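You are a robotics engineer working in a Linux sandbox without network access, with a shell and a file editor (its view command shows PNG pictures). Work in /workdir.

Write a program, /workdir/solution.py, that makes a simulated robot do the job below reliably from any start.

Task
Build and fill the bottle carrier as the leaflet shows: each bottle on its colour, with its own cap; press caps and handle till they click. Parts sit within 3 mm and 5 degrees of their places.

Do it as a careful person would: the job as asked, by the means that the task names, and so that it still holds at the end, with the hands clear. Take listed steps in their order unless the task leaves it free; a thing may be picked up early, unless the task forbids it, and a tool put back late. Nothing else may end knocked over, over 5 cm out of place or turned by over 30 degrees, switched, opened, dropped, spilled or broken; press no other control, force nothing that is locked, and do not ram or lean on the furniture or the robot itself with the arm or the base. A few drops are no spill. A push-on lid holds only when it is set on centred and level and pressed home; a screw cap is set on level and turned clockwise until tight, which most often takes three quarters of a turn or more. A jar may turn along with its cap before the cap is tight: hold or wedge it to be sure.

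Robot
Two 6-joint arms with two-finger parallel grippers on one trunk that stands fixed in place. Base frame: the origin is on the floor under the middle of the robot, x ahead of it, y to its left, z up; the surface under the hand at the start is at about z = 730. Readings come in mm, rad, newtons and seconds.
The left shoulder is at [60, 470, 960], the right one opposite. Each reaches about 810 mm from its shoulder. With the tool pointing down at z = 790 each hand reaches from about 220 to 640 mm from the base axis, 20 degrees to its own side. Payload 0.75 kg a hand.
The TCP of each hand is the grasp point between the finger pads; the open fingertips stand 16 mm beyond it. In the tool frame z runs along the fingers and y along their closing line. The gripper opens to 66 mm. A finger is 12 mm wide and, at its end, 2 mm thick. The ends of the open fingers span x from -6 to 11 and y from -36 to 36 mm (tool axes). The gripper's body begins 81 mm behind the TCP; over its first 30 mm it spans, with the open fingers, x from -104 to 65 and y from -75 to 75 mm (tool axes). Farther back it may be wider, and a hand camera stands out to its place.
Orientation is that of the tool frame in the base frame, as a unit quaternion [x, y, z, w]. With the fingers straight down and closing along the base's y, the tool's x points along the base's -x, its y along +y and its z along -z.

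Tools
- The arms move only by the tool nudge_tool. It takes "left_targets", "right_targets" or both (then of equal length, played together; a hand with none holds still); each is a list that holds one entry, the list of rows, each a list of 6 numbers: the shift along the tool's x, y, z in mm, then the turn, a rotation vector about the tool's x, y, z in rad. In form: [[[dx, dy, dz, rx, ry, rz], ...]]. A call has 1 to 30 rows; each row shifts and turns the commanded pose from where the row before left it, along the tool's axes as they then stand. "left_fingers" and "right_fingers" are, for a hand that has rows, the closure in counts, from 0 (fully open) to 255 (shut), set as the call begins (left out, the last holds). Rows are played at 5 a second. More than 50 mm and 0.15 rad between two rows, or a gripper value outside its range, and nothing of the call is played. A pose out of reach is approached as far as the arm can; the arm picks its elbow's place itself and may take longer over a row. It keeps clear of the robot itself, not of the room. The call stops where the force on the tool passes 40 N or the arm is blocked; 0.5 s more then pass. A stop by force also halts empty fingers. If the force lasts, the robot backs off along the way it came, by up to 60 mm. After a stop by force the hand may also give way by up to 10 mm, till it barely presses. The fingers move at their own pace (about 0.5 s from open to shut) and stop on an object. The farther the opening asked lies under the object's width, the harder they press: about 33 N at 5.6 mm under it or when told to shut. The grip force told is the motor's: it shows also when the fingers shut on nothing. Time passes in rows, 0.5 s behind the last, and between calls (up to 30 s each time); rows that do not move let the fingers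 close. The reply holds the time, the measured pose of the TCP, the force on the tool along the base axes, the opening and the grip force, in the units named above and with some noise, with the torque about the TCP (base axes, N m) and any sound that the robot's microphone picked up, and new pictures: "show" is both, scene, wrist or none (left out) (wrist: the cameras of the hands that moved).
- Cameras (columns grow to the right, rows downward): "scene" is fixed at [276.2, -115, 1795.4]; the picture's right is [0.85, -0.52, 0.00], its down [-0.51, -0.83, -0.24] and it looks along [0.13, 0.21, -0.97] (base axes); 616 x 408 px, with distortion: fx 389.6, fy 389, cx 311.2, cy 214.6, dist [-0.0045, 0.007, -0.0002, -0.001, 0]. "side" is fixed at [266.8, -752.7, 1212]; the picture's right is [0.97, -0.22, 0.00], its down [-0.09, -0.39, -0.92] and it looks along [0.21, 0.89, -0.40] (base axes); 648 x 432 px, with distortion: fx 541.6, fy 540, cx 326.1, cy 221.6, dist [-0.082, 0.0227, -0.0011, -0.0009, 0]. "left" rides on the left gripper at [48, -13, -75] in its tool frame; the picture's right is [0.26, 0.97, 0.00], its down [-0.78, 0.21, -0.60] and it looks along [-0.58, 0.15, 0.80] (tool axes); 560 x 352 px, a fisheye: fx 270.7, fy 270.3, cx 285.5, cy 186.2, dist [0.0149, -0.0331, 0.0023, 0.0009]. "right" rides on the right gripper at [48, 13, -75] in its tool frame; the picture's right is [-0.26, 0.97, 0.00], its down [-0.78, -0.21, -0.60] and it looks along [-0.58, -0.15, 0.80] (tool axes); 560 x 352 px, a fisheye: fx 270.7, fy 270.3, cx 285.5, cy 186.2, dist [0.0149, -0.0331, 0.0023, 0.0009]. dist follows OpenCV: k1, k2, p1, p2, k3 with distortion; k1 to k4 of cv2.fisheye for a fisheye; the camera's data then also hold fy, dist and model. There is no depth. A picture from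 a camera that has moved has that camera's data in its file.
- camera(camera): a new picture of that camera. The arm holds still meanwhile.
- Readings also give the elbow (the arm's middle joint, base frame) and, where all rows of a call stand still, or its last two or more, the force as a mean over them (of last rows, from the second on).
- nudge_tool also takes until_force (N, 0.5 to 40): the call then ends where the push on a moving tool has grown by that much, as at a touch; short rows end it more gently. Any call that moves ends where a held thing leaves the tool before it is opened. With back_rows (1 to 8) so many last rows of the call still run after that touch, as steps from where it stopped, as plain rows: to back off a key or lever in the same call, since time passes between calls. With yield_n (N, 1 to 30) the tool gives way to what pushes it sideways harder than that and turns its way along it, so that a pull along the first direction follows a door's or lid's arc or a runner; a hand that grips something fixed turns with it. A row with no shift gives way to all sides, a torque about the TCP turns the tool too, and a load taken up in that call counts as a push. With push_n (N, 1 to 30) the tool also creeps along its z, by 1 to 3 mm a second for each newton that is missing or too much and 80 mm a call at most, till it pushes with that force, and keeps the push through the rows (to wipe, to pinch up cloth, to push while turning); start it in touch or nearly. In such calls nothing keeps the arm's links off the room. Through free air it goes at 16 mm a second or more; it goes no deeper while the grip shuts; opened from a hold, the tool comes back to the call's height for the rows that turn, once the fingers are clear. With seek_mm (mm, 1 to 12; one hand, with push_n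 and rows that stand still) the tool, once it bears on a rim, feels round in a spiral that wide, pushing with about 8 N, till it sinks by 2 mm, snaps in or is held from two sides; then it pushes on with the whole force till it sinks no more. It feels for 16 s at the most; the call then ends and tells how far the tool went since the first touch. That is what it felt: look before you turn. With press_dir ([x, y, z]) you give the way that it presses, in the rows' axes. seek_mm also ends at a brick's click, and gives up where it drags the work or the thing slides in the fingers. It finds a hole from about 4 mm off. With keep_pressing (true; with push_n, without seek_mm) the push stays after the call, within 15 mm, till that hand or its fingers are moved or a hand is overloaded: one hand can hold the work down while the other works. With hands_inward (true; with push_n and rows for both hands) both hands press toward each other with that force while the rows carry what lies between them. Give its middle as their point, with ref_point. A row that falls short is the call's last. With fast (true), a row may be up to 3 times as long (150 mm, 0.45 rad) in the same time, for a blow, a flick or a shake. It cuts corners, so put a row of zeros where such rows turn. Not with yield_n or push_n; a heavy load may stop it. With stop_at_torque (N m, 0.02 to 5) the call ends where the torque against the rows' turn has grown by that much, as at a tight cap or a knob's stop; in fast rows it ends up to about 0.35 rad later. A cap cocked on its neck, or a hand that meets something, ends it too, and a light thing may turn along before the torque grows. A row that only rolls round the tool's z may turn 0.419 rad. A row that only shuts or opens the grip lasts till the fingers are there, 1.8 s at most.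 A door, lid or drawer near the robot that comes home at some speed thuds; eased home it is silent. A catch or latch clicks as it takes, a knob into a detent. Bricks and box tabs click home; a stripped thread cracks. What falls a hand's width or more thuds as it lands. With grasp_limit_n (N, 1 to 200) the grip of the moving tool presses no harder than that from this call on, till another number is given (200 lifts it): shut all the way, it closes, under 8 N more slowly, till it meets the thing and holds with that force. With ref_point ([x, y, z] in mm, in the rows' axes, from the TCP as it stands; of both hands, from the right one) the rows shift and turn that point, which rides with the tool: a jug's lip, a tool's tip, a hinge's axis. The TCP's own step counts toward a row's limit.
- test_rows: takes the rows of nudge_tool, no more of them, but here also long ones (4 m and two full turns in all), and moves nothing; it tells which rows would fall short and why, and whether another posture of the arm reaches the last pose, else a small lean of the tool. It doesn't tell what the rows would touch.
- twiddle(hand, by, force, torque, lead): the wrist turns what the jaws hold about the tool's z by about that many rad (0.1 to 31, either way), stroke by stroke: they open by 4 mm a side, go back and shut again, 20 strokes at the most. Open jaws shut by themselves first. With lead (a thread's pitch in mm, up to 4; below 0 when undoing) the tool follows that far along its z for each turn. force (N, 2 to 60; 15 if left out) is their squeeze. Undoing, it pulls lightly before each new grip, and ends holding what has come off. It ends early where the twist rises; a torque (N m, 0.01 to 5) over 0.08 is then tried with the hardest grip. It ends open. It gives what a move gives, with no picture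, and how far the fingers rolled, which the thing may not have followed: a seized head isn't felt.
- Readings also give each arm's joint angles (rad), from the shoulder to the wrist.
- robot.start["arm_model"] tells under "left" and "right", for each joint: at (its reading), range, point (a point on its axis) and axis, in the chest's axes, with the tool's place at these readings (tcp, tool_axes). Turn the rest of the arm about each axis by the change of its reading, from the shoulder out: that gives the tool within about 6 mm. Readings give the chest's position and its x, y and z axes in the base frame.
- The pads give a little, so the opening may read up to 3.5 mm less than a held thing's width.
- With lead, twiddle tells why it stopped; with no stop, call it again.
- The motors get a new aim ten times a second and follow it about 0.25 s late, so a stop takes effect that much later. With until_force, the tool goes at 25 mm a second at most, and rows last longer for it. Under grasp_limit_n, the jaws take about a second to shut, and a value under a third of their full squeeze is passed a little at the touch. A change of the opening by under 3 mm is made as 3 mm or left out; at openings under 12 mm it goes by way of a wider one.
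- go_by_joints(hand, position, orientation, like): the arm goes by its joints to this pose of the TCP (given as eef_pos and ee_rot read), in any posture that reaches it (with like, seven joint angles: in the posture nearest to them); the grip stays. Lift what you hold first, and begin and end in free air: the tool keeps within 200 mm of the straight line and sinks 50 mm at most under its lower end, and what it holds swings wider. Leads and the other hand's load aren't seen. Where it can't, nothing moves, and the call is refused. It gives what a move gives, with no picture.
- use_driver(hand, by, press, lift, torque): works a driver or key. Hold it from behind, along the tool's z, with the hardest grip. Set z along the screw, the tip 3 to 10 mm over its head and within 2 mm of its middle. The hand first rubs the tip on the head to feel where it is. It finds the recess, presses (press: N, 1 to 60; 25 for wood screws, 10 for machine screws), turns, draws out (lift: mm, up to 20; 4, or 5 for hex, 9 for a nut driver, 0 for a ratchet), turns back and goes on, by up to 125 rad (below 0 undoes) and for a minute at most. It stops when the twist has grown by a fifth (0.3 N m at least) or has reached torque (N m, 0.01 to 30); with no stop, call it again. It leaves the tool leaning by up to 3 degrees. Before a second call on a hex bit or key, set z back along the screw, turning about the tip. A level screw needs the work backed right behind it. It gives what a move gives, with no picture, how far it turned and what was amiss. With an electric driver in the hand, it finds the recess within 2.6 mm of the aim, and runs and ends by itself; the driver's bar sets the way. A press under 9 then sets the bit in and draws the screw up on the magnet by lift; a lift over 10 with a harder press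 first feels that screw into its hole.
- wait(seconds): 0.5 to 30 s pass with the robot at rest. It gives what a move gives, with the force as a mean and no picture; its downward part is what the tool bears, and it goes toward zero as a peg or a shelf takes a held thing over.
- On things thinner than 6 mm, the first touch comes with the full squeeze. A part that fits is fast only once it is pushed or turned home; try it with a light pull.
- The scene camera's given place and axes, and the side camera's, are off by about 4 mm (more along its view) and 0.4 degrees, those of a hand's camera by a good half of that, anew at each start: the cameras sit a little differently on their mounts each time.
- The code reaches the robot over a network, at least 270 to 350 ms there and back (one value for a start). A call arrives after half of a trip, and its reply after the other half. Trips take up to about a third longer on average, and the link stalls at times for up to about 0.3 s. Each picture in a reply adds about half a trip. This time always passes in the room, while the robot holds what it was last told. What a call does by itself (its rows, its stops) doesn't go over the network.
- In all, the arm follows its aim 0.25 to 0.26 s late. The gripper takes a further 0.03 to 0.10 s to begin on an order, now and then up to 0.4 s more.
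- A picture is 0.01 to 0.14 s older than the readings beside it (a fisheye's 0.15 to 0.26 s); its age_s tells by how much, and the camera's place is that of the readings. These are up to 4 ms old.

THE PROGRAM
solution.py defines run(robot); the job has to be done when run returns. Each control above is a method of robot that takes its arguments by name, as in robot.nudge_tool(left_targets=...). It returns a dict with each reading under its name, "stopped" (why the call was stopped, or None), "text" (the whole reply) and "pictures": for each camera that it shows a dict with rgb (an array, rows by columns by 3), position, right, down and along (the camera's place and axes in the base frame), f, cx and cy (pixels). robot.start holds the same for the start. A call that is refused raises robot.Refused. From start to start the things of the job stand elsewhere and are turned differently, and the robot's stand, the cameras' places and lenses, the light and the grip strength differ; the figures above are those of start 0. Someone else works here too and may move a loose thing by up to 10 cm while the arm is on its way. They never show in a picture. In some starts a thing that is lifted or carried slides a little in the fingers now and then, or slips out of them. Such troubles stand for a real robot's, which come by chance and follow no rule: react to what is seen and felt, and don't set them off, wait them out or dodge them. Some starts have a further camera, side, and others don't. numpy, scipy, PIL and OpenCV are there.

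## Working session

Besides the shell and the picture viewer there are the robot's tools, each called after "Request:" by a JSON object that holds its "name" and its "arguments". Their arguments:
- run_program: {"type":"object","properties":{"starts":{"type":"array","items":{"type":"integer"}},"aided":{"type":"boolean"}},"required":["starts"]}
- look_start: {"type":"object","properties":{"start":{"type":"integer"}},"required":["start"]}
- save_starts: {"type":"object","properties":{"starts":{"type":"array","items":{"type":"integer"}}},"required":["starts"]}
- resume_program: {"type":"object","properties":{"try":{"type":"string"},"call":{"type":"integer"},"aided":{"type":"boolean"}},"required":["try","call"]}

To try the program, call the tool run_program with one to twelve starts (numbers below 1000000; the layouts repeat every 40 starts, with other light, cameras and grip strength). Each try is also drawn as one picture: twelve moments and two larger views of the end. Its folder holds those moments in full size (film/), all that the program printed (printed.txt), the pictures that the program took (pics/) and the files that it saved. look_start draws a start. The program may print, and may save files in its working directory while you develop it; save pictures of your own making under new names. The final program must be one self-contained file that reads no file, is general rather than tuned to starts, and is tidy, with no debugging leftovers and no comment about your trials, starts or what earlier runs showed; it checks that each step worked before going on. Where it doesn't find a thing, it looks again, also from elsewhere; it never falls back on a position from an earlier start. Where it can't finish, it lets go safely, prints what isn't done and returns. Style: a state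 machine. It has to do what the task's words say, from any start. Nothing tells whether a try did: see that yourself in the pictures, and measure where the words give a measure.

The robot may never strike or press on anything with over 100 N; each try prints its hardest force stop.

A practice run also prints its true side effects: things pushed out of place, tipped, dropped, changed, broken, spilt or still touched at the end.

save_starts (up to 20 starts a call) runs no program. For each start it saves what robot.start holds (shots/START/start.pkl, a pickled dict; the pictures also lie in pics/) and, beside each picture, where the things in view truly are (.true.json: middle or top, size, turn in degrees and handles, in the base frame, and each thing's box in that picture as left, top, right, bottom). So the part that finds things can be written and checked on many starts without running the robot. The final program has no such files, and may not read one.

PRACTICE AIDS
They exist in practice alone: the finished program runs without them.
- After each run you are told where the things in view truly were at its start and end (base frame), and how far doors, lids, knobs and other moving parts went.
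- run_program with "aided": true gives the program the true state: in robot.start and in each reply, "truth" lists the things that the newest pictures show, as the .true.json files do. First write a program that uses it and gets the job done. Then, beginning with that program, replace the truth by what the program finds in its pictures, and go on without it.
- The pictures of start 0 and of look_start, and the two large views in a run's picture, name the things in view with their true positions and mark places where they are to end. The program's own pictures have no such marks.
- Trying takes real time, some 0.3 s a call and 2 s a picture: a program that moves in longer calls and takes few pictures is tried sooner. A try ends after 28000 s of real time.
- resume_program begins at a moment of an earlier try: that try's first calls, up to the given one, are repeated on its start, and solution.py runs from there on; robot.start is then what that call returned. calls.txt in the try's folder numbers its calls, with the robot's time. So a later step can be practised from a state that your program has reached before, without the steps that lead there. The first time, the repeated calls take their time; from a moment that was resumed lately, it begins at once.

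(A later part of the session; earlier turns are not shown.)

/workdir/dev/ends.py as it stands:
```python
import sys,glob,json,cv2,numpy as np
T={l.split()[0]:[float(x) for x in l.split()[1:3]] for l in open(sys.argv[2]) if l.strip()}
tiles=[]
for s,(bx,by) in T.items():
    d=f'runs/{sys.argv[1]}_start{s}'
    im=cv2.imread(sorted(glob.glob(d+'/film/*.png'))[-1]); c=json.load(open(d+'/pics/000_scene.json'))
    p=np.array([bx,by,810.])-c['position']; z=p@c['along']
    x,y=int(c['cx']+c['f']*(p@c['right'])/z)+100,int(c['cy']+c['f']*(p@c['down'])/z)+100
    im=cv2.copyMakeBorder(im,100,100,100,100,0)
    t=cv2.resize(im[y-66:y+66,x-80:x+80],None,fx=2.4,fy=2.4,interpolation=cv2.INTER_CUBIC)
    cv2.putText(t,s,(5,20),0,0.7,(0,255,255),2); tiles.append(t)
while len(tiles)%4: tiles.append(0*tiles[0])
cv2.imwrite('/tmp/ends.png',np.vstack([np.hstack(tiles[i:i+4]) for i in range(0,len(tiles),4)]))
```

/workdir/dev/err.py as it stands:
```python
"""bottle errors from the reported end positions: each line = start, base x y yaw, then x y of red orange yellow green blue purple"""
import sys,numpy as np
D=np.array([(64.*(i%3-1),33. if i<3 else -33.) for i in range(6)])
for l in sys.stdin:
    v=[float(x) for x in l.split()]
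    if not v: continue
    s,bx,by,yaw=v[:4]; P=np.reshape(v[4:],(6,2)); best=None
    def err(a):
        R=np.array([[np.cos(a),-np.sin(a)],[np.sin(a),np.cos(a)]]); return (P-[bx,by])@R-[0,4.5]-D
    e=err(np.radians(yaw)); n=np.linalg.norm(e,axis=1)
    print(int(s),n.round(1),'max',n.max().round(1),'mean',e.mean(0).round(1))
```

View /tmp/ends.png

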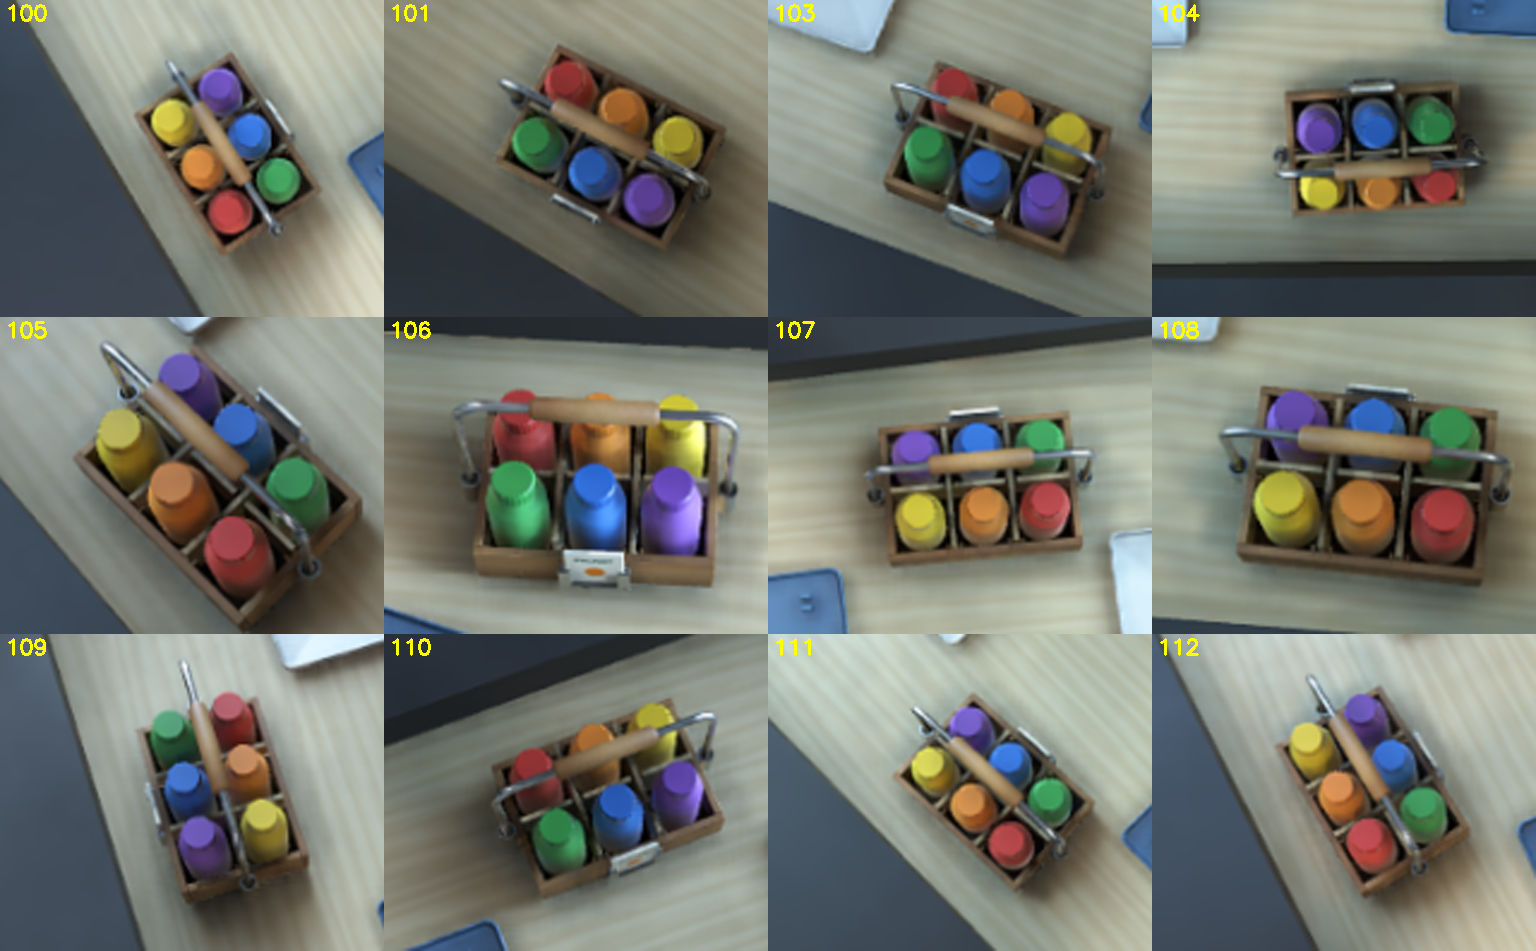

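Request:
{"name": "run_program", "arguments": {"starts": [113,114,115,116,117,118,119,120,121,122,123,124]}}

```text
start 113: the program ran to its end; ended at 1250 s after 685 calls; force stops 0; side effects: none; picture: runs/046_start113/film.png
truly, at the start (base frame, mm): plywood carrier base middle [523.0, -1.0, 755.0], turned -22.0 degrees; long divider middle [574.0, -273.0, 766.0], turned -84.0 degrees; short divider middle [515.0, -235.0, 766.0], turned -84.0 degrees; short divider middle [460.0, -241.0, 766.0], turned -84.0 degrees; picnic name plate middle [499.0, -360.0, 765.0], turned -84.0 degrees; red juice bottle middle [575.0, 275.0, 789.0], turned -90.0 degrees; orange juice bottle middle [652.0, 351.0, 789.0], turned -90.0 degrees; yellow juice bottle middle [575.0, 199.0, 789.0], turned -90.0 degrees; green juice bottle middle [652.0, 199.0, 789.0], turned -90.0 degrees; blue juice bottle middle [575.0, 351.0, 789.0], turned -90.0 degrees; purple juice bottle middle [652.0, 275.0, 789.0], turned -90.0 degrees; red juice cap middle [513.0, 187.0, 744.0], turned -90.0 degrees; orange juice cap middle [335.0, 229.0, 738.0], turned 44.0 degrees; yellow juice cap middle [513.0, 327.0, 744.0], turned -90.0 degrees; green juice cap middle [437.0, 415.0, 738.0], turned -78.0 degrees; blue juice cap middle [513.0, 257.0, 744.0], turned -90.0 degrees
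truly, at the end (base frame, mm): plywood carrier base middle [309.0, 21.0, 755.0], turned -88.0 degrees; long divider middle [313.0, 21.0, 767.0], turned -87.0 degrees; short divider middle [311.0, 53.0, 767.0], turned -178.0 degrees; short divider middle [315.0, -11.0, 767.0], turned -178.0 degrees; picnic name plate middle [239.0, 18.0, 771.0], turned -88.0 degrees; red juice bottle middle [344.0, 86.0, 790.0], turned -117.0 degrees; orange juice bottle middle [346.0, 23.0, 790.0], turned -118.0 degrees; yellow juice bottle middle [349.0, -42.0, 790.0], turned -87.0 degrees; green juice bottle middle [277.0, 83.0, 790.0], turned -132.0 degrees; blue juice bottle middle [279.0, 19.0, 790.0], turned -117.0 degrees; purple juice bottle middle [283.0, -46.0, 790.0], turned -162.0 degrees; red juice cap middle [344.0, 86.0, 842.0], turned -71.0 degrees; orange juice cap middle [346.0, 23.0, 842.0], turned 33.0 degrees; yellow juice cap middle [349.0, -42.0, 842.0], turned -88.0 degrees; green juice cap middle [277.0, 83.0, 842.0], turned -75.0 degrees; blue juice cap middle [279.0, 19.0, 842.0], turned -132.0 degrees
The carrier is built and filled.

start 114: the program ran to its end; ended at 1298 s after 704 calls; force stops 0; side effects: none; picture: runs/046_start114/film.png
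truly, at the start (base frame, mm): plywood carrier base middle [532.0, 96.0, 755.0], turned -99.0 degrees; long divider middle [580.0, -185.0, 766.0], turned -90.0 degrees; short divider middle [525.0, -140.0, 766.0], turned -90.0 degrees; short divider middle [470.0, -140.0, 766.0], turned -90.0 degrees; picnic name plate middle [495.0, -263.0, 765.0], turned -90.0 degrees; red juice bottle middle [575.0, 375.0, 789.0], turned -90.0 degrees; orange juice bottle middle [652.0, 451.0, 789.0], turned -90.0 degrees; yellow juice bottle middle [575.0, 299.0, 789.0], turned -90.0 degrees; green juice bottle middle [652.0, 299.0, 789.0], turned -90.0 degrees; blue juice bottle middle [575.0, 451.0, 789.0], turned -90.0 degrees; purple juice bottle middle [652.0, 375.0, 789.0], turned -90.0 degrees; red juice cap middle [513.0, 287.0, 744.0], turned -90.0 degrees; orange juice cap middle [341.0, 256.0, 738.0], turned 160.0 degrees; yellow juice cap middle [513.0, 427.0, 744.0], turned -90.0 degrees; green juice cap middle [465.0, 463.0, 744.0], turned -90.0 degrees; blue juice cap middle [513.0, 357.0, 744.0], turned -90.0 degrees
truly, at the end (base frame, mm): plywood carrier base middle [316.0, 35.0, 755.0], turned -88.0 degrees; long divider middle [321.0, 35.0, 767.0], turned -88.0 degrees; short divider middle [319.0, 67.0, 767.0], turned -178.0 degrees; short divider middle [322.0, 3.0, 767.0], turned -178.0 degrees; picnic name plate middle [244.0, 32.0, 771.0], turned -88.0 degrees; red juice bottle middle [349.0, 101.0, 790.0], turned -118.0 degrees; orange juice bottle middle [353.0, 36.0, 790.0], turned -133.0 degrees; yellow juice bottle middle [356.0, -28.0, 790.0], turned -133.0 degrees; green juice bottle middle [285.0, 97.0, 790.0], turned -133.0 degrees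; blue juice bottle middle [286.0, 36.0, 790.0], turned -132.0 degrees; purple juice bottle middle [290.0, -29.0, 790.0], turned -149.0 degrees; red juice cap middle [349.0, 101.0, 842.0], turned -88.0 degrees; orange juice cap middle [353.0, 36.0, 842.0], turned 132.0 degrees; yellow juice cap middle [356.0, -28.0, 842.0], turned 152.0 degrees; green juice cap middle [285.0, 97.0, 842.0], turned 136.0 degrees; blue juice cap middle [286.0, 36.0, 842.0], turned -133.0 degrees
The carrier is built and filled.

start 115: the program ran to its end; ended at 1393 s after 759 calls; force stops 0; side effects: none; picture: runs/046_start115/film.png
truly, at the start (base frame, mm): plywood carrier base middle [544.0, 128.0, 755.0], turned 92.0 degrees; long divider middle [589.0, -167.0, 766.0], turned -93.0 degrees; short divider middle [536.0, -120.0, 766.0], turned -93.0 degrees; short divider middle [482.0, -117.0, 766.0], turned -93.0 degrees; picnic name plate middle [500.0, -241.0, 765.0], turned -93.0 degrees; red juice bottle middle [586.0, 393.0, 789.0], turned -87.0 degrees; orange juice bottle middle [659.0, 472.0, 789.0], turned -87.0 degrees; yellow juice bottle middle [589.0, 317.0, 789.0], turned -87.0 degrees; green juice bottle middle [666.0, 320.0, 789.0], turned -87.0 degrees; blue juice bottle middle [582.0, 469.0, 789.0], turned -87.0 degrees; purple juice bottle middle [663.0, 396.0, 789.0], turned -87.0 degrees; red juice cap middle [528.0, 302.0, 744.0], turned -87.0 degrees; orange juice cap middle [368.0, 369.0, 738.0], turned -10.0 degrees; yellow juice cap middle [521.0, 442.0, 744.0], turned -87.0 degrees; green juice cap middle [472.0, 476.0, 744.0], turned -87.0 degrees; blue juice cap middle [525.0, 372.0, 744.0], turned -87.0 degrees
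truly, at the end (base frame, mm): plywood carrier base middle [320.0, 31.0, 755.0], turned 93.0 degrees; long divider middle [315.0, 31.0, 767.0], turned -87.0 degrees; short divider middle [316.0, -2.0, 767.0], turned -177.0 degrees; short divider middle [313.0, 63.0, 767.0], turned -177.0 degrees; picnic name plate middle [391.0, 35.0, 771.0], turned 93.0 degrees; red juice bottle middle [284.0, -36.0, 790.0], turned -129.0 degrees; orange juice bottle middle [283.0, 30.0, 790.0], turned -144.0 degrees; yellow juice bottle middle [280.0, 94.0, 790.0], turned -99.0 degrees; green juice bottle middle [351.0, -30.0, 790.0], turned -129.0 degrees; blue juice bottle middle [348.0, 33.0, 790.0], turned -129.0 degrees; purple juice bottle middle [344.0, 97.0, 790.0], turned 144.0 degrees; red juice cap middle [284.0, -36.0, 842.0], turned -100.0 degrees; orange juice cap middle [283.0, 30.0, 842.0], turned -53.0 degrees; yellow juice cap middle [280.0, 94.0, 842.0], turned -143.0 degrees; green juice cap middle [351.0, -30.0, 842.0], turned -84.0 degrees; blue juice cap middle [348.0, 33.0, 842.0], turned -130.0 degrees
The carrier is built and filled.

start 116: the program ran to its end; ended at 1341 s after 735 calls; force stops 0; side effects: none; picture: runs/046_start116/film.png
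truly, at the start (base frame, mm): plywood carrier base middle [501.0, 101.0, 755.0], turned 85.0 degrees; long divider middle [582.0, -188.0, 766.0], turned -94.0 degrees; short divider middle [530.0, -140.0, 766.0], turned -94.0 degrees; short divider middle [475.0, -136.0, 766.0], turned -94.0 degrees; picnic name plate middle [492.0, -261.0, 765.0], turned -94.0 degrees; red juice bottle middle [577.0, 394.0, 789.0], turned -90.0 degrees; orange juice bottle middle [654.0, 471.0, 789.0], turned -90.0 degrees; yellow juice bottle middle [578.0, 318.0, 789.0], turned -90.0 degrees; green juice bottle middle [655.0, 319.0, 789.0], turned -90.0 degrees; blue juice bottle middle [577.0, 470.0, 789.0], turned -90.0 degrees; purple juice bottle middle [654.0, 395.0, 789.0], turned -90.0 degrees; red juice cap middle [516.0, 306.0, 744.0], turned -90.0 degrees; orange juice cap middle [300.0, 316.0, 738.0], turned -94.0 degrees; yellow juice cap middle [515.0, 446.0, 744.0], turned -90.0 degrees; green juice cap middle [467.0, 482.0, 744.0], turned -90.0 degrees; blue juice cap middle [515.0, 376.0, 744.0], turned -90.0 degrees
truly, at the end (base frame, mm): plywood carrier base middle [322.0, 33.0, 755.0], turned 94.0 degrees; long divider middle [318.0, 33.0, 767.0], turned -86.0 degrees; short divider middle [320.0, 0.0, 767.0], turned -176.0 degrees; short divider middle [316.0, 64.0, 767.0], turned -176.0 degrees; picnic name plate middle [392.0, 37.0, 771.0], turned 94.0 degrees; red juice bottle middle [289.0, -34.0, 790.0], turned -146.0 degrees; orange juice bottle middle [285.0, 30.0, 790.0], turned -146.0 degrees; yellow juice bottle middle [281.0, 94.0, 790.0], turned -131.0 degrees; green juice bottle middle [354.0, -30.0, 790.0], turned -146.0 degrees;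 blue juice bottle middle [350.0, 35.0, 790.0], turned -131.0 degrees; purple juice bottle middle [347.0, 99.0, 790.0], turned -131.0 degrees; red juice cap middle [289.0, -34.0, 842.0], turned -86.0 degrees; orange juice cap middle [285.0, 30.0, 842.0], turned -119.0 degrees; yellow juice cap middle [281.0, 94.0, 842.0], turned -147.0 degrees; green juice cap middle [354.0, -30.0, 842.0], turned 135.0 degrees; blue juice cap middle [350.0, 35.0, 842.0], turned -132.0 degrees
The carrier is built and filled.

start 117: the program ran to its end; ended at 1291 s after 730 calls; force stops 0; side effects: none; picture: runs/046_start117/film.png
truly, at the start (base frame, mm): plywood carrier base middle [489.0, 30.0, 755.0], turned -13.0 degrees; long divider middle [570.0, -258.0, 766.0], turned -87.0 degrees; short divider middle [512.0, -217.0, 766.0], turned -87.0 degrees; short divider middle [457.0, -220.0, 766.0], turned -87.0 degrees; picnic name plate middle [490.0, -341.0, 765.0], turned -87.0 degrees; red juice bottle middle [586.0, 288.0, 789.0], turned -93.0 degrees; orange juice bottle middle [667.0, 360.0, 789.0], turned -93.0 degrees; yellow juice bottle middle [582.0, 212.0, 789.0], turned -93.0 degrees; green juice bottle middle [659.0, 208.0, 789.0], turned -93.0 degrees; blue juice bottle middle [590.0, 364.0, 789.0], turned -93.0 degrees; purple juice bottle middle [663.0, 284.0, 789.0], turned -93.0 degrees; red juice cap middle [520.0, 203.0, 744.0], turned -93.0 degrees; orange juice cap middle [364.0, 186.0, 738.0], turned -144.0 degrees; yellow juice cap middle [527.0, 343.0, 744.0], turned -93.0 degrees; green juice cap middle [469.0, 364.0, 744.0], turned -72.0 degrees; blue juice cap middle [524.0, 273.0, 744.0], turned -93.0 degrees
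truly, at the end (base frame, mm): plywood carrier base middle [311.0, 21.0, 755.0], turned -87.0 degrees; long divider middle [316.0, 22.0, 767.0], turned -87.0 degrees; short divider middle [313.0, 54.0, 767.0], turned -177.0 degrees; short divider middle [318.0, -11.0, 767.0], turned -177.0 degrees; picnic name plate middle [241.0, 18.0, 771.0], turned -87.0 degrees; red juice bottle middle [346.0, 88.0, 790.0], turned -119.0 degrees; orange juice bottle middle [348.0, 24.0, 790.0], turned -119.0 degrees; yellow juice bottle middle [353.0, -41.0, 790.0], turned -90.0 degrees; green juice bottle middle [280.0, 83.0, 790.0], turned -118.0 degrees; blue juice bottle middle [283.0, 21.0, 790.0], turned -119.0 degrees; purple juice bottle middle [287.0, -45.0, 790.0], turned -165.0 degrees; red juice cap middle [346.0, 88.0, 842.0], turned -53.0 degrees; orange juice cap middle [348.0, 24.0, 842.0], turned -156.0 degrees; yellow juice cap middle [353.0, -41.0, 842.0], turned -180.0 degrees; green juice cap middle [280.0, 83.0, 842.0], turned -128.0 degrees; blue juice cap middle [283.0, 21.0, 842.0], turned -133.0 degrees
grasp: the blue cap is not as it was seen
The carrier is built and filled.

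start 118: the program ran to its end; ended at 1467 s after 799 calls; force stops 0; side effects: none; picture: runs/046_start118/film.png
truly, at the start (base frame, mm): plywood carrier base middle [422.0, -4.0, 755.0], turned -140.0 degrees; long divider middle [530.0, -285.0, 766.0], turned -90.0 degrees; short divider middle [475.0, -240.0, 766.0], turned -90.0 degrees; short divider middle [420.0, -240.0, 766.0], turned -90.0 degrees; picnic name plate middle [445.0, -363.0, 765.0], turned -90.0 degrees; red juice bottle middle [525.0, 275.0, 789.0], turned -90.0 degrees; orange juice bottle middle [602.0, 351.0, 789.0], turned -90.0 degrees; yellow juice bottle middle [525.0, 199.0, 789.0], turned -90.0 degrees; green juice bottle middle [602.0, 199.0, 789.0], turned -90.0 degrees; blue juice bottle middle [525.0, 351.0, 789.0], turned -90.0 degrees; purple juice bottle middle [602.0, 275.0, 789.0], turned -90.0 degrees; red juice cap middle [437.0, 226.0, 744.0], turned 164.0 degrees; orange juice cap middle [264.0, 263.0, 738.0], turned 93.0 degrees; yellow juice cap middle [463.0, 327.0, 744.0], turned -90.0 degrees; green juice cap middle [415.0, 363.0, 744.0], turned -90.0 degrees; blue juice cap middle [402.0, 303.0, 744.0], turned -130.0 degrees
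truly, at the end (base frame, mm): plywood carrier base middle [308.0, 24.0, 755.0], turned -92.0 degrees; long divider middle [312.0, 24.0, 767.0], turned -92.0 degrees; short divider middle [314.0, 56.0, 767.0], turned 178.0 degrees; short divider middle [311.0, -9.0, 767.0], turned 178.0 degrees; picnic name plate middle [237.0, 27.0, 771.0], turned -92.0 degrees; red juice bottle middle [348.0, 87.0, 790.0], turned -108.0 degrees; orange juice bottle middle [347.0, 22.0, 790.0], turned -107.0 degrees; yellow juice bottle middle [344.0, -42.0, 790.0], turned -107.0 degrees; green juice bottle middle [283.0, 88.0, 790.0], turned -92.0 degrees; blue juice bottle middle [279.0, 25.0, 790.0], turned -122.0 degrees; purple juice bottle middle [279.0, -40.0, 790.0], turned -153.0 degrees; red juice cap middle [348.0, 87.0, 842.0], turned 147.0 degrees; orange juice cap middle [347.0, 22.0, 842.0], turned 75.0 degrees; yellow juice cap middle [344.0, -42.0, 842.0], turned -92.0 degrees; green juice cap middle [283.0, 88.0, 842.0], turned -92.0 degrees; blue juice cap middle [279.0, 25.0, 842.0], turned 168.0 degrees
The carrier is built and filled.

start 119: the program ran to its end; ended at 1227 s after 673 calls; force stops 0; side effects: none; picture: runs/046_start119/film.png
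truly, at the start (base frame, mm): plywood carrier base middle [465.0, 111.0, 755.0], turned 2.0 degrees; long divider middle [539.0, -197.0, 766.0], turned -95.0 degrees; short divider middle [488.0, -147.0, 766.0], turned -95.0 degrees; short divider middle [433.0, -142.0, 766.0], turned -95.0 degrees; picnic name plate middle [447.0, -267.0, 765.0], turned -95.0 degrees; red juice bottle middle [525.0, 375.0, 789.0], turned -90.0 degrees; orange juice bottle middle [602.0, 451.0, 789.0], turned -90.0 degrees; yellow juice bottle middle [525.0, 299.0, 789.0], turned -90.0 degrees; green juice bottle middle [602.0, 299.0, 789.0], turned -90.0 degrees; blue juice bottle middle [525.0, 451.0, 789.0], turned -90.0 degrees; purple juice bottle middle [602.0, 375.0, 789.0], turned -90.0 degrees; red juice cap middle [463.0, 287.0, 744.0], turned -90.0 degrees; orange juice cap middle [299.0, 214.0, 738.0], turned -38.0 degrees; yellow juice cap middle [439.0, 413.0, 744.0], turned -180.0 degrees; green juice cap middle [415.0, 463.0, 744.0], turned -90.0 degrees; blue juice cap middle [463.0, 357.0, 744.0], turned -90.0 degrees
truly, at the end (base frame, mm): plywood carrier base middle [312.0, 25.0, 755.0], turned 88.0 degrees; long divider middle [308.0, 25.0, 767.0], turned -91.0 degrees; short divider middle [307.0, -8.0, 767.0], turned 179.0 degrees; short divider middle [308.0, 57.0, 767.0], turned 179.0 degrees; picnic name plate middle [382.0, 23.0, 771.0], turned 89.0 degrees; red juice bottle middle [272.0, -39.0, 790.0], turned -136.0 degrees; orange juice bottle middle [274.0, 25.0, 790.0], turned -151.0 degrees; yellow juice bottle middle [276.0, 90.0, 790.0], turned -106.0 degrees; green juice bottle middle [338.0, -41.0, 790.0], turned -151.0 degrees; blue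 juice bottle middle [340.0, 23.0, 790.0], turned -136.0 degrees; purple juice bottle middle [343.0, 86.0, 790.0], turned -136.0 degrees; red juice cap middle [272.0, -39.0, 842.0], turned -105.0 degrees; orange juice cap middle [274.0, 25.0, 842.0], turned -52.0 degrees; yellow juice cap middle [276.0, 90.0, 842.0], turned 135.0 degrees; green juice cap middle [338.0, -41.0, 842.0], turned 149.0 degrees; blue juice cap middle [340.0, 23.0, 842.0], turned -136.0 degrees
The carrier is built and filled.

start 120: the program ran to its end; ended at 1276 s after 723 calls; force stops 0; side effects: none; picture: runs/046_start120/film.png
truly, at the start (base frame, mm): plywood carrier base middle [528.0, 112.0, 755.0], turned -91.0 degrees; long divider middle [578.0, -170.0, 766.0], turned -88.0 degrees; short divider middle [522.0, -127.0, 766.0], turned -88.0 degrees; short divider middle [467.0, -128.0, 766.0], turned -88.0 degrees; picnic name plate middle [496.0, -250.0, 765.0], turned -88.0 degrees; red juice bottle middle [575.0, 375.0, 789.0], turned -90.0 degrees; orange juice bottle middle [652.0, 451.0, 789.0], turned -90.0 degrees; yellow juice bottle middle [575.0, 299.0, 789.0], turned -90.0 degrees; green juice bottle middle [652.0, 299.0, 789.0], turned -90.0 degrees; blue juice bottle middle [575.0, 451.0, 789.0], turned -90.0 degrees; purple juice bottle middle [652.0, 375.0, 789.0], turned -90.0 degrees; red juice cap middle [513.0, 287.0, 744.0], turned -90.0 degrees; orange juice cap middle [319.0, 287.0, 738.0], turned -78.0 degrees; yellow juice cap middle [513.0, 427.0, 744.0], turned -90.0 degrees; green juice cap middle [465.0, 463.0, 744.0], turned -90.0 degrees; blue juice cap middle [507.0, 345.0, 744.0], turned -23.0 degrees
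truly, at the end (base frame, mm): plywood carrier base middle [311.0, 34.0, 755.0], turned -87.0 degrees; long divider middle [315.0, 34.0, 767.0], turned -86.0 degrees; short divider middle [313.0, 66.0, 767.0], turned -177.0 degrees; short divider middle [318.0, 2.0, 767.0], turned -177.0 degrees; picnic name plate middle [241.0, 30.0, 771.0], turned -87.0 degrees; red juice bottle middle [344.0, 100.0, 790.0], turned -116.0 degrees; orange juice bottle middle [349.0, 35.0, 790.0], turned -116.0 degrees; yellow juice bottle middle [352.0, -29.0, 790.0], turned -131.0 degrees; green juice bottle middle [278.0, 96.0, 790.0], turned -132.0 degrees; blue juice bottle middle [282.0, 33.0, 790.0], turned -131.0 degrees; purple juice bottle middle [287.0, -31.0, 790.0], turned -146.0 degrees; red juice cap middle [344.0, 100.0, 842.0], turned -86.0 degrees; orange juice cap middle [349.0, 35.0, 842.0], turned -89.0 degrees; yellow juice cap middle [352.0, -29.0, 842.0], turned -129.0 degrees; green juice cap middle [278.0, 96.0, 842.0], turned 138.0 degrees; blue juice cap middle [282.0, 33.0, 842.0], turned -81.0 degrees
The carrier is built and filled.

start 121: the program ran to its end; ended at 1354 s after 738 calls; force stops 0; side effects: none; picture: runs/046_start121/film.png
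truly, at the start (base frame, mm): plywood carrier base middle [578.0, 63.0, 755.0], turned 5.0 degrees; long divider middle [584.0, -193.0, 766.0], turned -96.0 degrees; short divider middle [533.0, -143.0, 766.0], turned -96.0 degrees; short divider middle [479.0, -137.0, 766.0], turned -96.0 degrees; picnic name plate middle [492.0, -262.0, 765.0], turned -96.0 degrees; red juice bottle middle [575.0, 375.0, 789.0], turned -90.0 degrees; orange juice bottle middle [652.0, 451.0, 789.0], turned -90.0 degrees; yellow juice bottle middle [575.0, 299.0, 789.0], turned -90.0 degrees; green juice bottle middle [652.0, 299.0, 789.0], turned -90.0 degrees; blue juice bottle middle [575.0, 451.0, 789.0], turned -90.0 degrees; purple juice bottle middle [652.0, 375.0, 789.0], turned -90.0 degrees; red juice cap middle [497.0, 299.0, 744.0], turned 107.0 degrees; orange juice cap middle [377.0, 278.0, 738.0], turned 72.0 degrees; yellow juice cap middle [517.0, 463.0, 744.0], turned 98.0 degrees; green juice cap middle [465.0, 463.0, 744.0], turned -90.0 degrees; blue juice cap middle [513.0, 357.0, 744.0], turned -90.0 degrees
truly, at the end (base frame, mm): plywood carrier base middle [315.0, 33.0, 755.0], turned 89.0 degrees; long divider middle [311.0, 33.0, 767.0], turned -91.0 degrees; short divider middle [310.0, 1.0, 767.0], turned 179.0 degrees; short divider middle [311.0, 65.0, 767.0], turned 179.0 degrees; picnic name plate middle [385.0, 32.0, 771.0], turned 89.0 degrees; red juice bottle middle [276.0, -30.0, 790.0], turned -136.0 degrees; orange juice bottle middle [278.0, 34.0, 790.0], turned -151.0 degrees; yellow juice bottle middle [279.0, 98.0, 790.0], turned -121.0 degrees; green juice bottle middle [343.0, -30.0, 790.0], turned -151.0 degrees; blue juice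 bottle middle [343.0, 34.0, 790.0], turned -131.0 degrees; purple juice bottle middle [344.0, 97.0, 790.0], turned -121.0 degrees; red juice cap middle [276.0, -30.0, 842.0], turned 53.0 degrees; orange juice cap middle [278.0, 34.0, 842.0], turned 43.0 degrees; yellow juice cap middle [279.0, 98.0, 842.0], turned -166.0 degrees; green juice cap middle [343.0, -30.0, 842.0], turned -91.0 degrees; blue juice cap middle [343.0, 34.0, 842.0], turned -137.0 degrees
grasp: the yellow cap is not as it was seen
The carrier is built and filled.

start 122: the program ran to its end; ended at 1315 s after 727 calls; force stops 0; side effects: none; picture: runs/046_start122/film.png
truly, at the start (base frame, mm): plywood carrier base middle [530.0, 72.0, 755.0], turned -173.0 degrees; long divider middle [521.0, -169.0, 766.0], turned -91.0 degrees; short divider middle [467.0, -123.0, 766.0], turned -91.0 degrees; short divider middle [412.0, -122.0, 766.0], turned -91.0 degrees; picnic name plate middle [435.0, -246.0, 765.0], turned -91.0 degrees; red juice bottle middle [525.0, 375.0, 789.0], turned -90.0 degrees; orange juice bottle middle [602.0, 451.0, 789.0], turned -90.0 degrees; yellow juice bottle middle [525.0, 299.0, 789.0], turned -90.0 degrees; green juice bottle middle [602.0, 299.0, 789.0], turned -90.0 degrees; blue juice bottle middle [525.0, 451.0, 789.0], turned -90.0 degrees; purple juice bottle middle [602.0, 375.0, 789.0], turned -90.0 degrees; red juice cap middle [463.0, 287.0, 744.0], turned -90.0 degrees; orange juice cap middle [239.0, 312.0, 738.0], turned 112.0 degrees; yellow juice cap middle [463.0, 427.0, 744.0], turned -90.0 degrees; green juice cap middle [415.0, 463.0, 744.0], turned -90.0 degrees; blue juice cap middle [463.0, 357.0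, 744.0], turned -90.0 degrees
truly, at the end (base frame, mm): plywood carrier base middle [290.0, 38.0, 755.0], turned 90.0 degrees; long divider middle [286.0, 37.0, 767.0], turned -90.0 degrees; short divider middle [285.0, 5.0, 767.0], turned 179.0 degrees; short divider middle [287.0, 70.0, 767.0], turned 179.0 degrees; picnic name plate middle [360.0, 38.0, 771.0], turned 90.0 degrees; red juice bottle middle [252.0, -25.0, 790.0], turned -121.0 degrees; orange juice bottle middle [253.0, 39.0, 790.0], turned -151.0 degrees; yellow juice bottle middle [253.0, 103.0, 790.0], turned -121.0 degrees; green juice bottle middle [319.0, -26.0, 790.0], turned -151.0 degrees; blue juice bottle middle [319.0, 37.0, 790.0], turned -136.0 degrees; purple juice bottle middle [320.0, 100.0, 790.0], turned -121.0 degrees; red juice cap middle [252.0, -25.0, 842.0], turned -91.0 degrees; orange juice cap middle [253.0, 39.0, 842.0], turned 51.0 degrees; yellow juice cap middle [253.0, 103.0, 842.0], turned -154.0 degrees; green juice cap middle [319.0, -26.0, 842.0], turned -167.0 degrees; blue juice cap middle [319.0, 37.0, 842.0], turned -136.0 degrees
grasp: the left arm fell short
grasp: the green cap is not as it was seen
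The carrier is built and filled.

start 123: the program ran to its end; ended at 1276 s after 716 calls; force stops 0; side effects: none; picture: runs/046_start123/film.png
truly, at the start (base frame, mm): plywood carrier base middle [558.0, 110.0, 755.0], turned -96.0 degrees; long divider middle [574.0, -182.0, 766.0], turned -87.0 degrees; short divider middle [516.0, -140.0, 766.0], turned -87.0 degrees; short divider middle [461.0, -143.0, 766.0], turned -87.0 degrees; picnic name plate middle [493.0, -264.0, 765.0], turned -87.0 degrees; red juice bottle middle [593.0, 379.0, 789.0], turned -88.0 degrees; orange juice bottle middle [667.0, 458.0, 789.0], turned -88.0 degrees; yellow juice bottle middle [596.0, 304.0, 789.0], turned -88.0 degrees; green juice bottle middle [673.0, 306.0, 789.0], turned -88.0 degrees; blue juice bottle middle [590.0, 455.0, 789.0], turned -88.0 degrees; purple juice bottle middle [670.0, 382.0, 789.0], turned -88.0 degrees; red juice cap middle [535.0, 289.0, 744.0], turned -88.0 degrees; orange juice cap middle [485.0, 323.0, 744.0], turned -88.0 degrees; yellow juice cap middle [529.0, 429.0, 744.0], turned -88.0 degrees; green juice cap middle [480.0, 463.0, 744.0], turned -88.0 degrees; blue juice cap middle [532.0, 359.0, 744.0], turned -88.0 degrees
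truly, at the end (base frame, mm): plywood carrier base middle [317.0, 29.0, 755.0], turned -87.0 degrees; long divider middle [320.0, 30.0, 767.0], turned -87.0 degrees; short divider middle [318.0, 61.0, 767.0], turned -177.0 degrees; short divider middle [322.0, -3.0, 767.0], turned -177.0 degrees; picnic name plate middle [247.0, 27.0, 771.0], turned -87.0 degrees; red juice bottle middle [352.0, 94.0, 790.0], turned -118.0 degrees; orange juice bottle middle [353.0, 32.0, 790.0], turned -130.0 degrees; yellow juice bottle middle [358.0, -32.0, 790.0], turned -130.0 degrees; green juice bottle middle [285.0, 93.0, 790.0], turned -129.0 degrees; blue juice bottle middle [287.0, 28.0, 790.0], turned -130.0 degrees; purple juice bottle middle [291.0, -35.0, 790.0], turned -160.0 degrees; red juice cap middle [352.0, 94.0, 842.0], turned -85.0 degrees; orange juice cap middle [353.0, 32.0, 842.0], turned -129.0 degrees; yellow juice cap middle [358.0, -32.0, 842.0], turned -96.0 degrees; green juice cap middle [285.0, 93.0, 842.0], turned -84.0 degrees; blue juice cap middle [287.0, 28.0, 842.0], turned -130.0 degrees
The carrier is built and filled.

start 124: the program ran to its end; ended at 1479 s after 783 calls; force stops 0; side effects: none; picture: runs/046_start124/film.png
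truly, at the start (base frame, mm): plywood carrier base middle [562.0, 120.0, 755.0], turned -86.0 degrees; long divider middle [571.0, -178.0, 766.0], turned -89.0 degrees; short divider middle [516.0, -134.0, 766.0], turned -89.0 degrees; short divider middle [461.0, -134.0, 766.0], turned -89.0 degrees; picnic name plate middle [487.0, -257.0, 765.0], turned -89.0 degrees; red juice bottle middle [583.0, 388.0, 789.0], turned -88.0 degrees; orange juice bottle middle [657.0, 467.0, 789.0], turned -88.0 degrees; yellow juice bottle middle [586.0, 312.0, 789.0], turned -88.0 degrees; green juice bottle middle [663.0, 315.0, 789.0], turned -88.0 degrees; blue juice bottle middle [580.0, 464.0, 789.0], turned -88.0 degrees; purple juice bottle middle [660.0, 391.0, 789.0], turned -88.0 degrees; red juice cap middle [525.0, 297.0, 744.0], turned -88.0 degrees; orange juice cap middle [407.0, 212.0, 738.0], turned -137.0 degrees; yellow juice cap middle [519.0, 437.0, 744.0], turned -88.0 degrees; green juice cap middle [469.0, 471.0, 744.0], turned -88.0 degrees; blue juice cap middle [522.0, 367.0, 744.0], turned -88.0 degrees
truly, at the end (base frame, mm): plywood carrier base middle [298.0, 32.0, 755.0], turned -89.0 degrees; long divider middle [302.0, 32.0, 767.0], turned -89.0 degrees; short divider middle [302.0, 63.0, 767.0], turned -179.0 degrees; short divider middle [304.0, -1.0, 767.0], turned -179.0 degrees; picnic name plate middle [228.0, 30.0, 771.0], turned -89.0 degrees; red juice bottle middle [334.0, 97.0, 790.0], turned -117.0 degrees; orange juice bottle middle [336.0, 32.0, 790.0], turned -162.0 degrees; yellow juice bottle middle [337.0, -33.0, 790.0], turned -132.0 degrees; green juice bottle middle [268.0, 95.0, 790.0], turned -132.0 degrees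; blue juice bottle middle [270.0, 30.0, 790.0], turned -132.0 degrees; purple juice bottle middle [271.0, -33.0, 790.0], turned -162.0 degrees; red juice cap middle [334.0, 97.0, 842.0], turned -86.0 degrees; orange juice cap middle [336.0, 32.0, 842.0], turned -153.0 degrees; yellow juice cap middle [337.0, -33.0, 842.0], turned -117.0 degrees; green juice cap middle [268.0, 95.0, 842.0], turned 133.0 degrees; blue juice cap middle [270.0, 30.0, 842.0], turned -135.0 degrees
The carrier is built and filled.
```

```bash
cd /workdir; md5sum solution.py; cat > /tmp/t046.txt <<EOF
113 309 21 -88 344 86 346 23 349 -42 277 83 279 19 283 -46
114 316 35 -88 349 101 353 36 356 -28 285 97 286 36 290 -29
115 320 31 93 284 -36 283 30 280 94 351 -30 348 33 344 97
116 322 33 94 289 -34 285 30 281 94 354 -30 350 35 347 99
117 311 21 -87 346 88 348 24 353 -41 280 83 283 21 287 -45
118 308 24 -92 348 87 347 22 344 -42 283 88 279 25 279 -40
119 312 25 88 272 -39 274 25 276 90 338 -41 340 23 343 86
120 311 34 -87 344 100 349 35 352 -29 278 96 282 33 287 -31
121 315 33 89 276 -30 278 34 279 98 343 -30 343 34 344 97
122 290 38 90 252 -25 253 39 253 103 319 -26 319 37 320 100
123 317 29 -87 352 94 353 32 358 -32 285 93 287 28 291 -35
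124 298 32 -89 334 97 336 32 337 -33 268 95 270 30 271 -33
EOF
python3 dev/err.py < /tmp/t046.txt; python3 dev/ends.py 046 /tmp/t046.txt
```

```text
810bfc3240349bd3515c0d7043a2ce8f  solution.py
113 [0.4 0.8 0.5 1.6 1.8 2.1] max 2.1 mean [ 0.6 -0.5]
114 [2.4 0.6 0.5 1.  2.5 1. ] max 2.5 mean [-0.4 -0.7]
115 [2.2 1.1 1.3 1.6 0.7 1.3] max 2.2 mean [0.6 0.5]
116 [0.5 0.6 0.9 1.5 0.4 1. ] max 1.5 mean [-0.4 -0.1]
117 [1.4 1.1 1.2 0.9 1.6 1.3] max 1.6 mean [-0.4  0.7]
118 [0.5 1.7 1.1 1.6 0.5 2. ] max 2.0 mean [0.5 0.9]
119 [1.4 1.4 0.8 1.1 1.1 2. ] max 2.0 mean [-1.2  0.3]
120 [1.1 1.1 1.1 1.3 0.7 1.2] max 1.3 mean [ 0.2 -0.2]
121 [0.5 0.6 0.5 1.6 1.6 0.8] max 1.6 mean [0.8 0. ]
122 [1.1 1.1 1.1 0.5 1.1 2.5] max 2.5 mean [-0.  -0.5]
123 [1.3 1.8 1.  1.6 1.6 1.7] max 1.8 mean [-0.8 -0.5]
124 [0.5 0.8 1.7 0.6 1.6 0.6] max 1.7 mean [0.7 0.2]
```

View /tmp/ends.png

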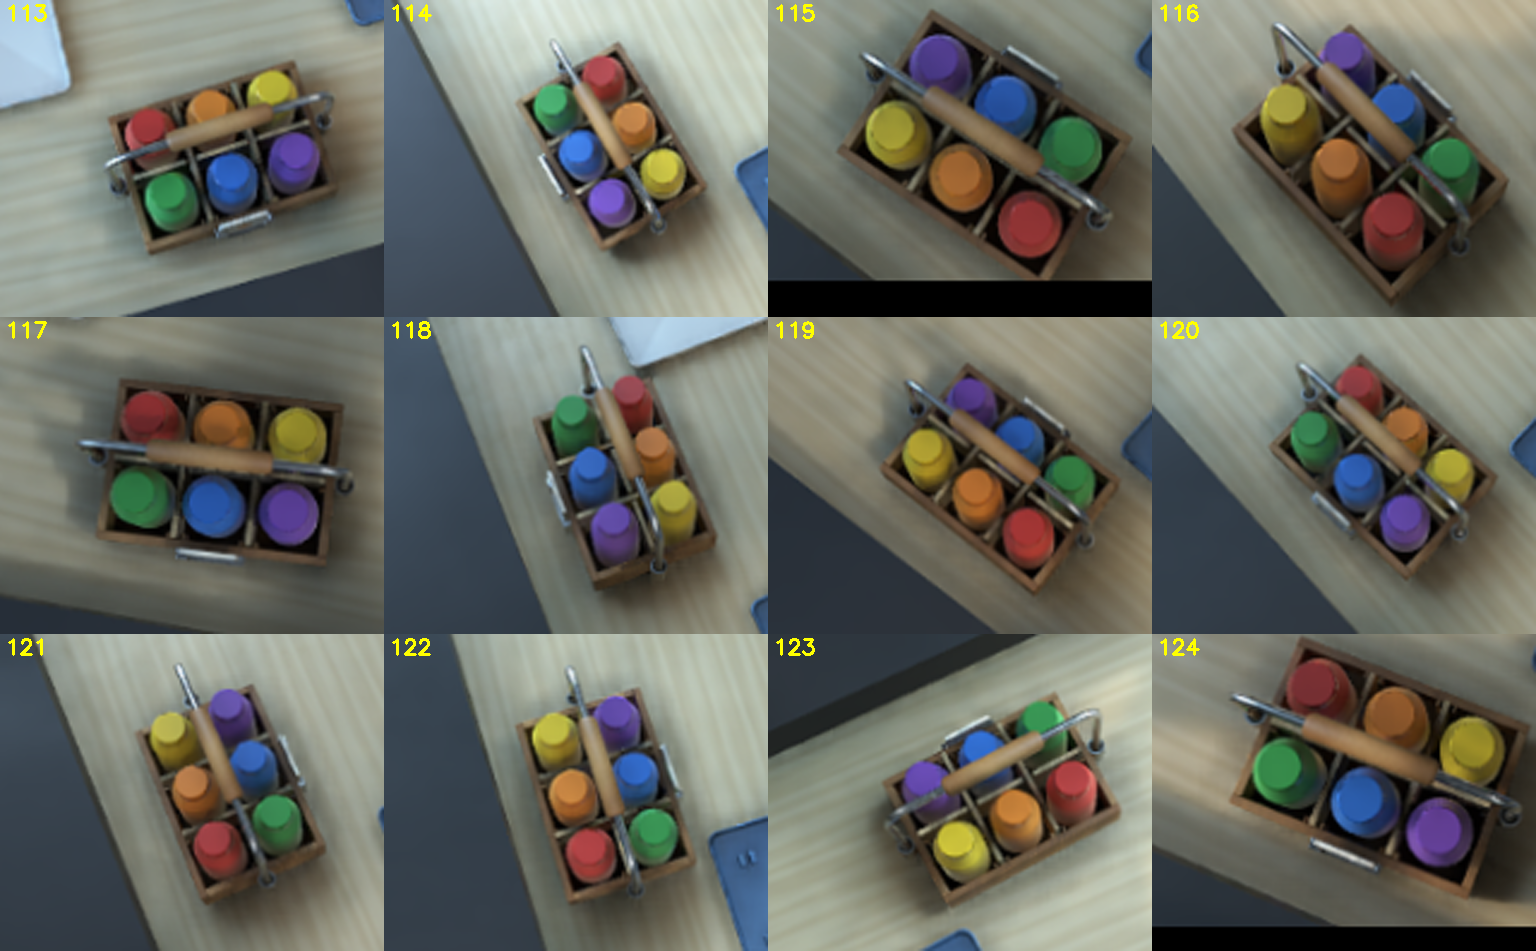

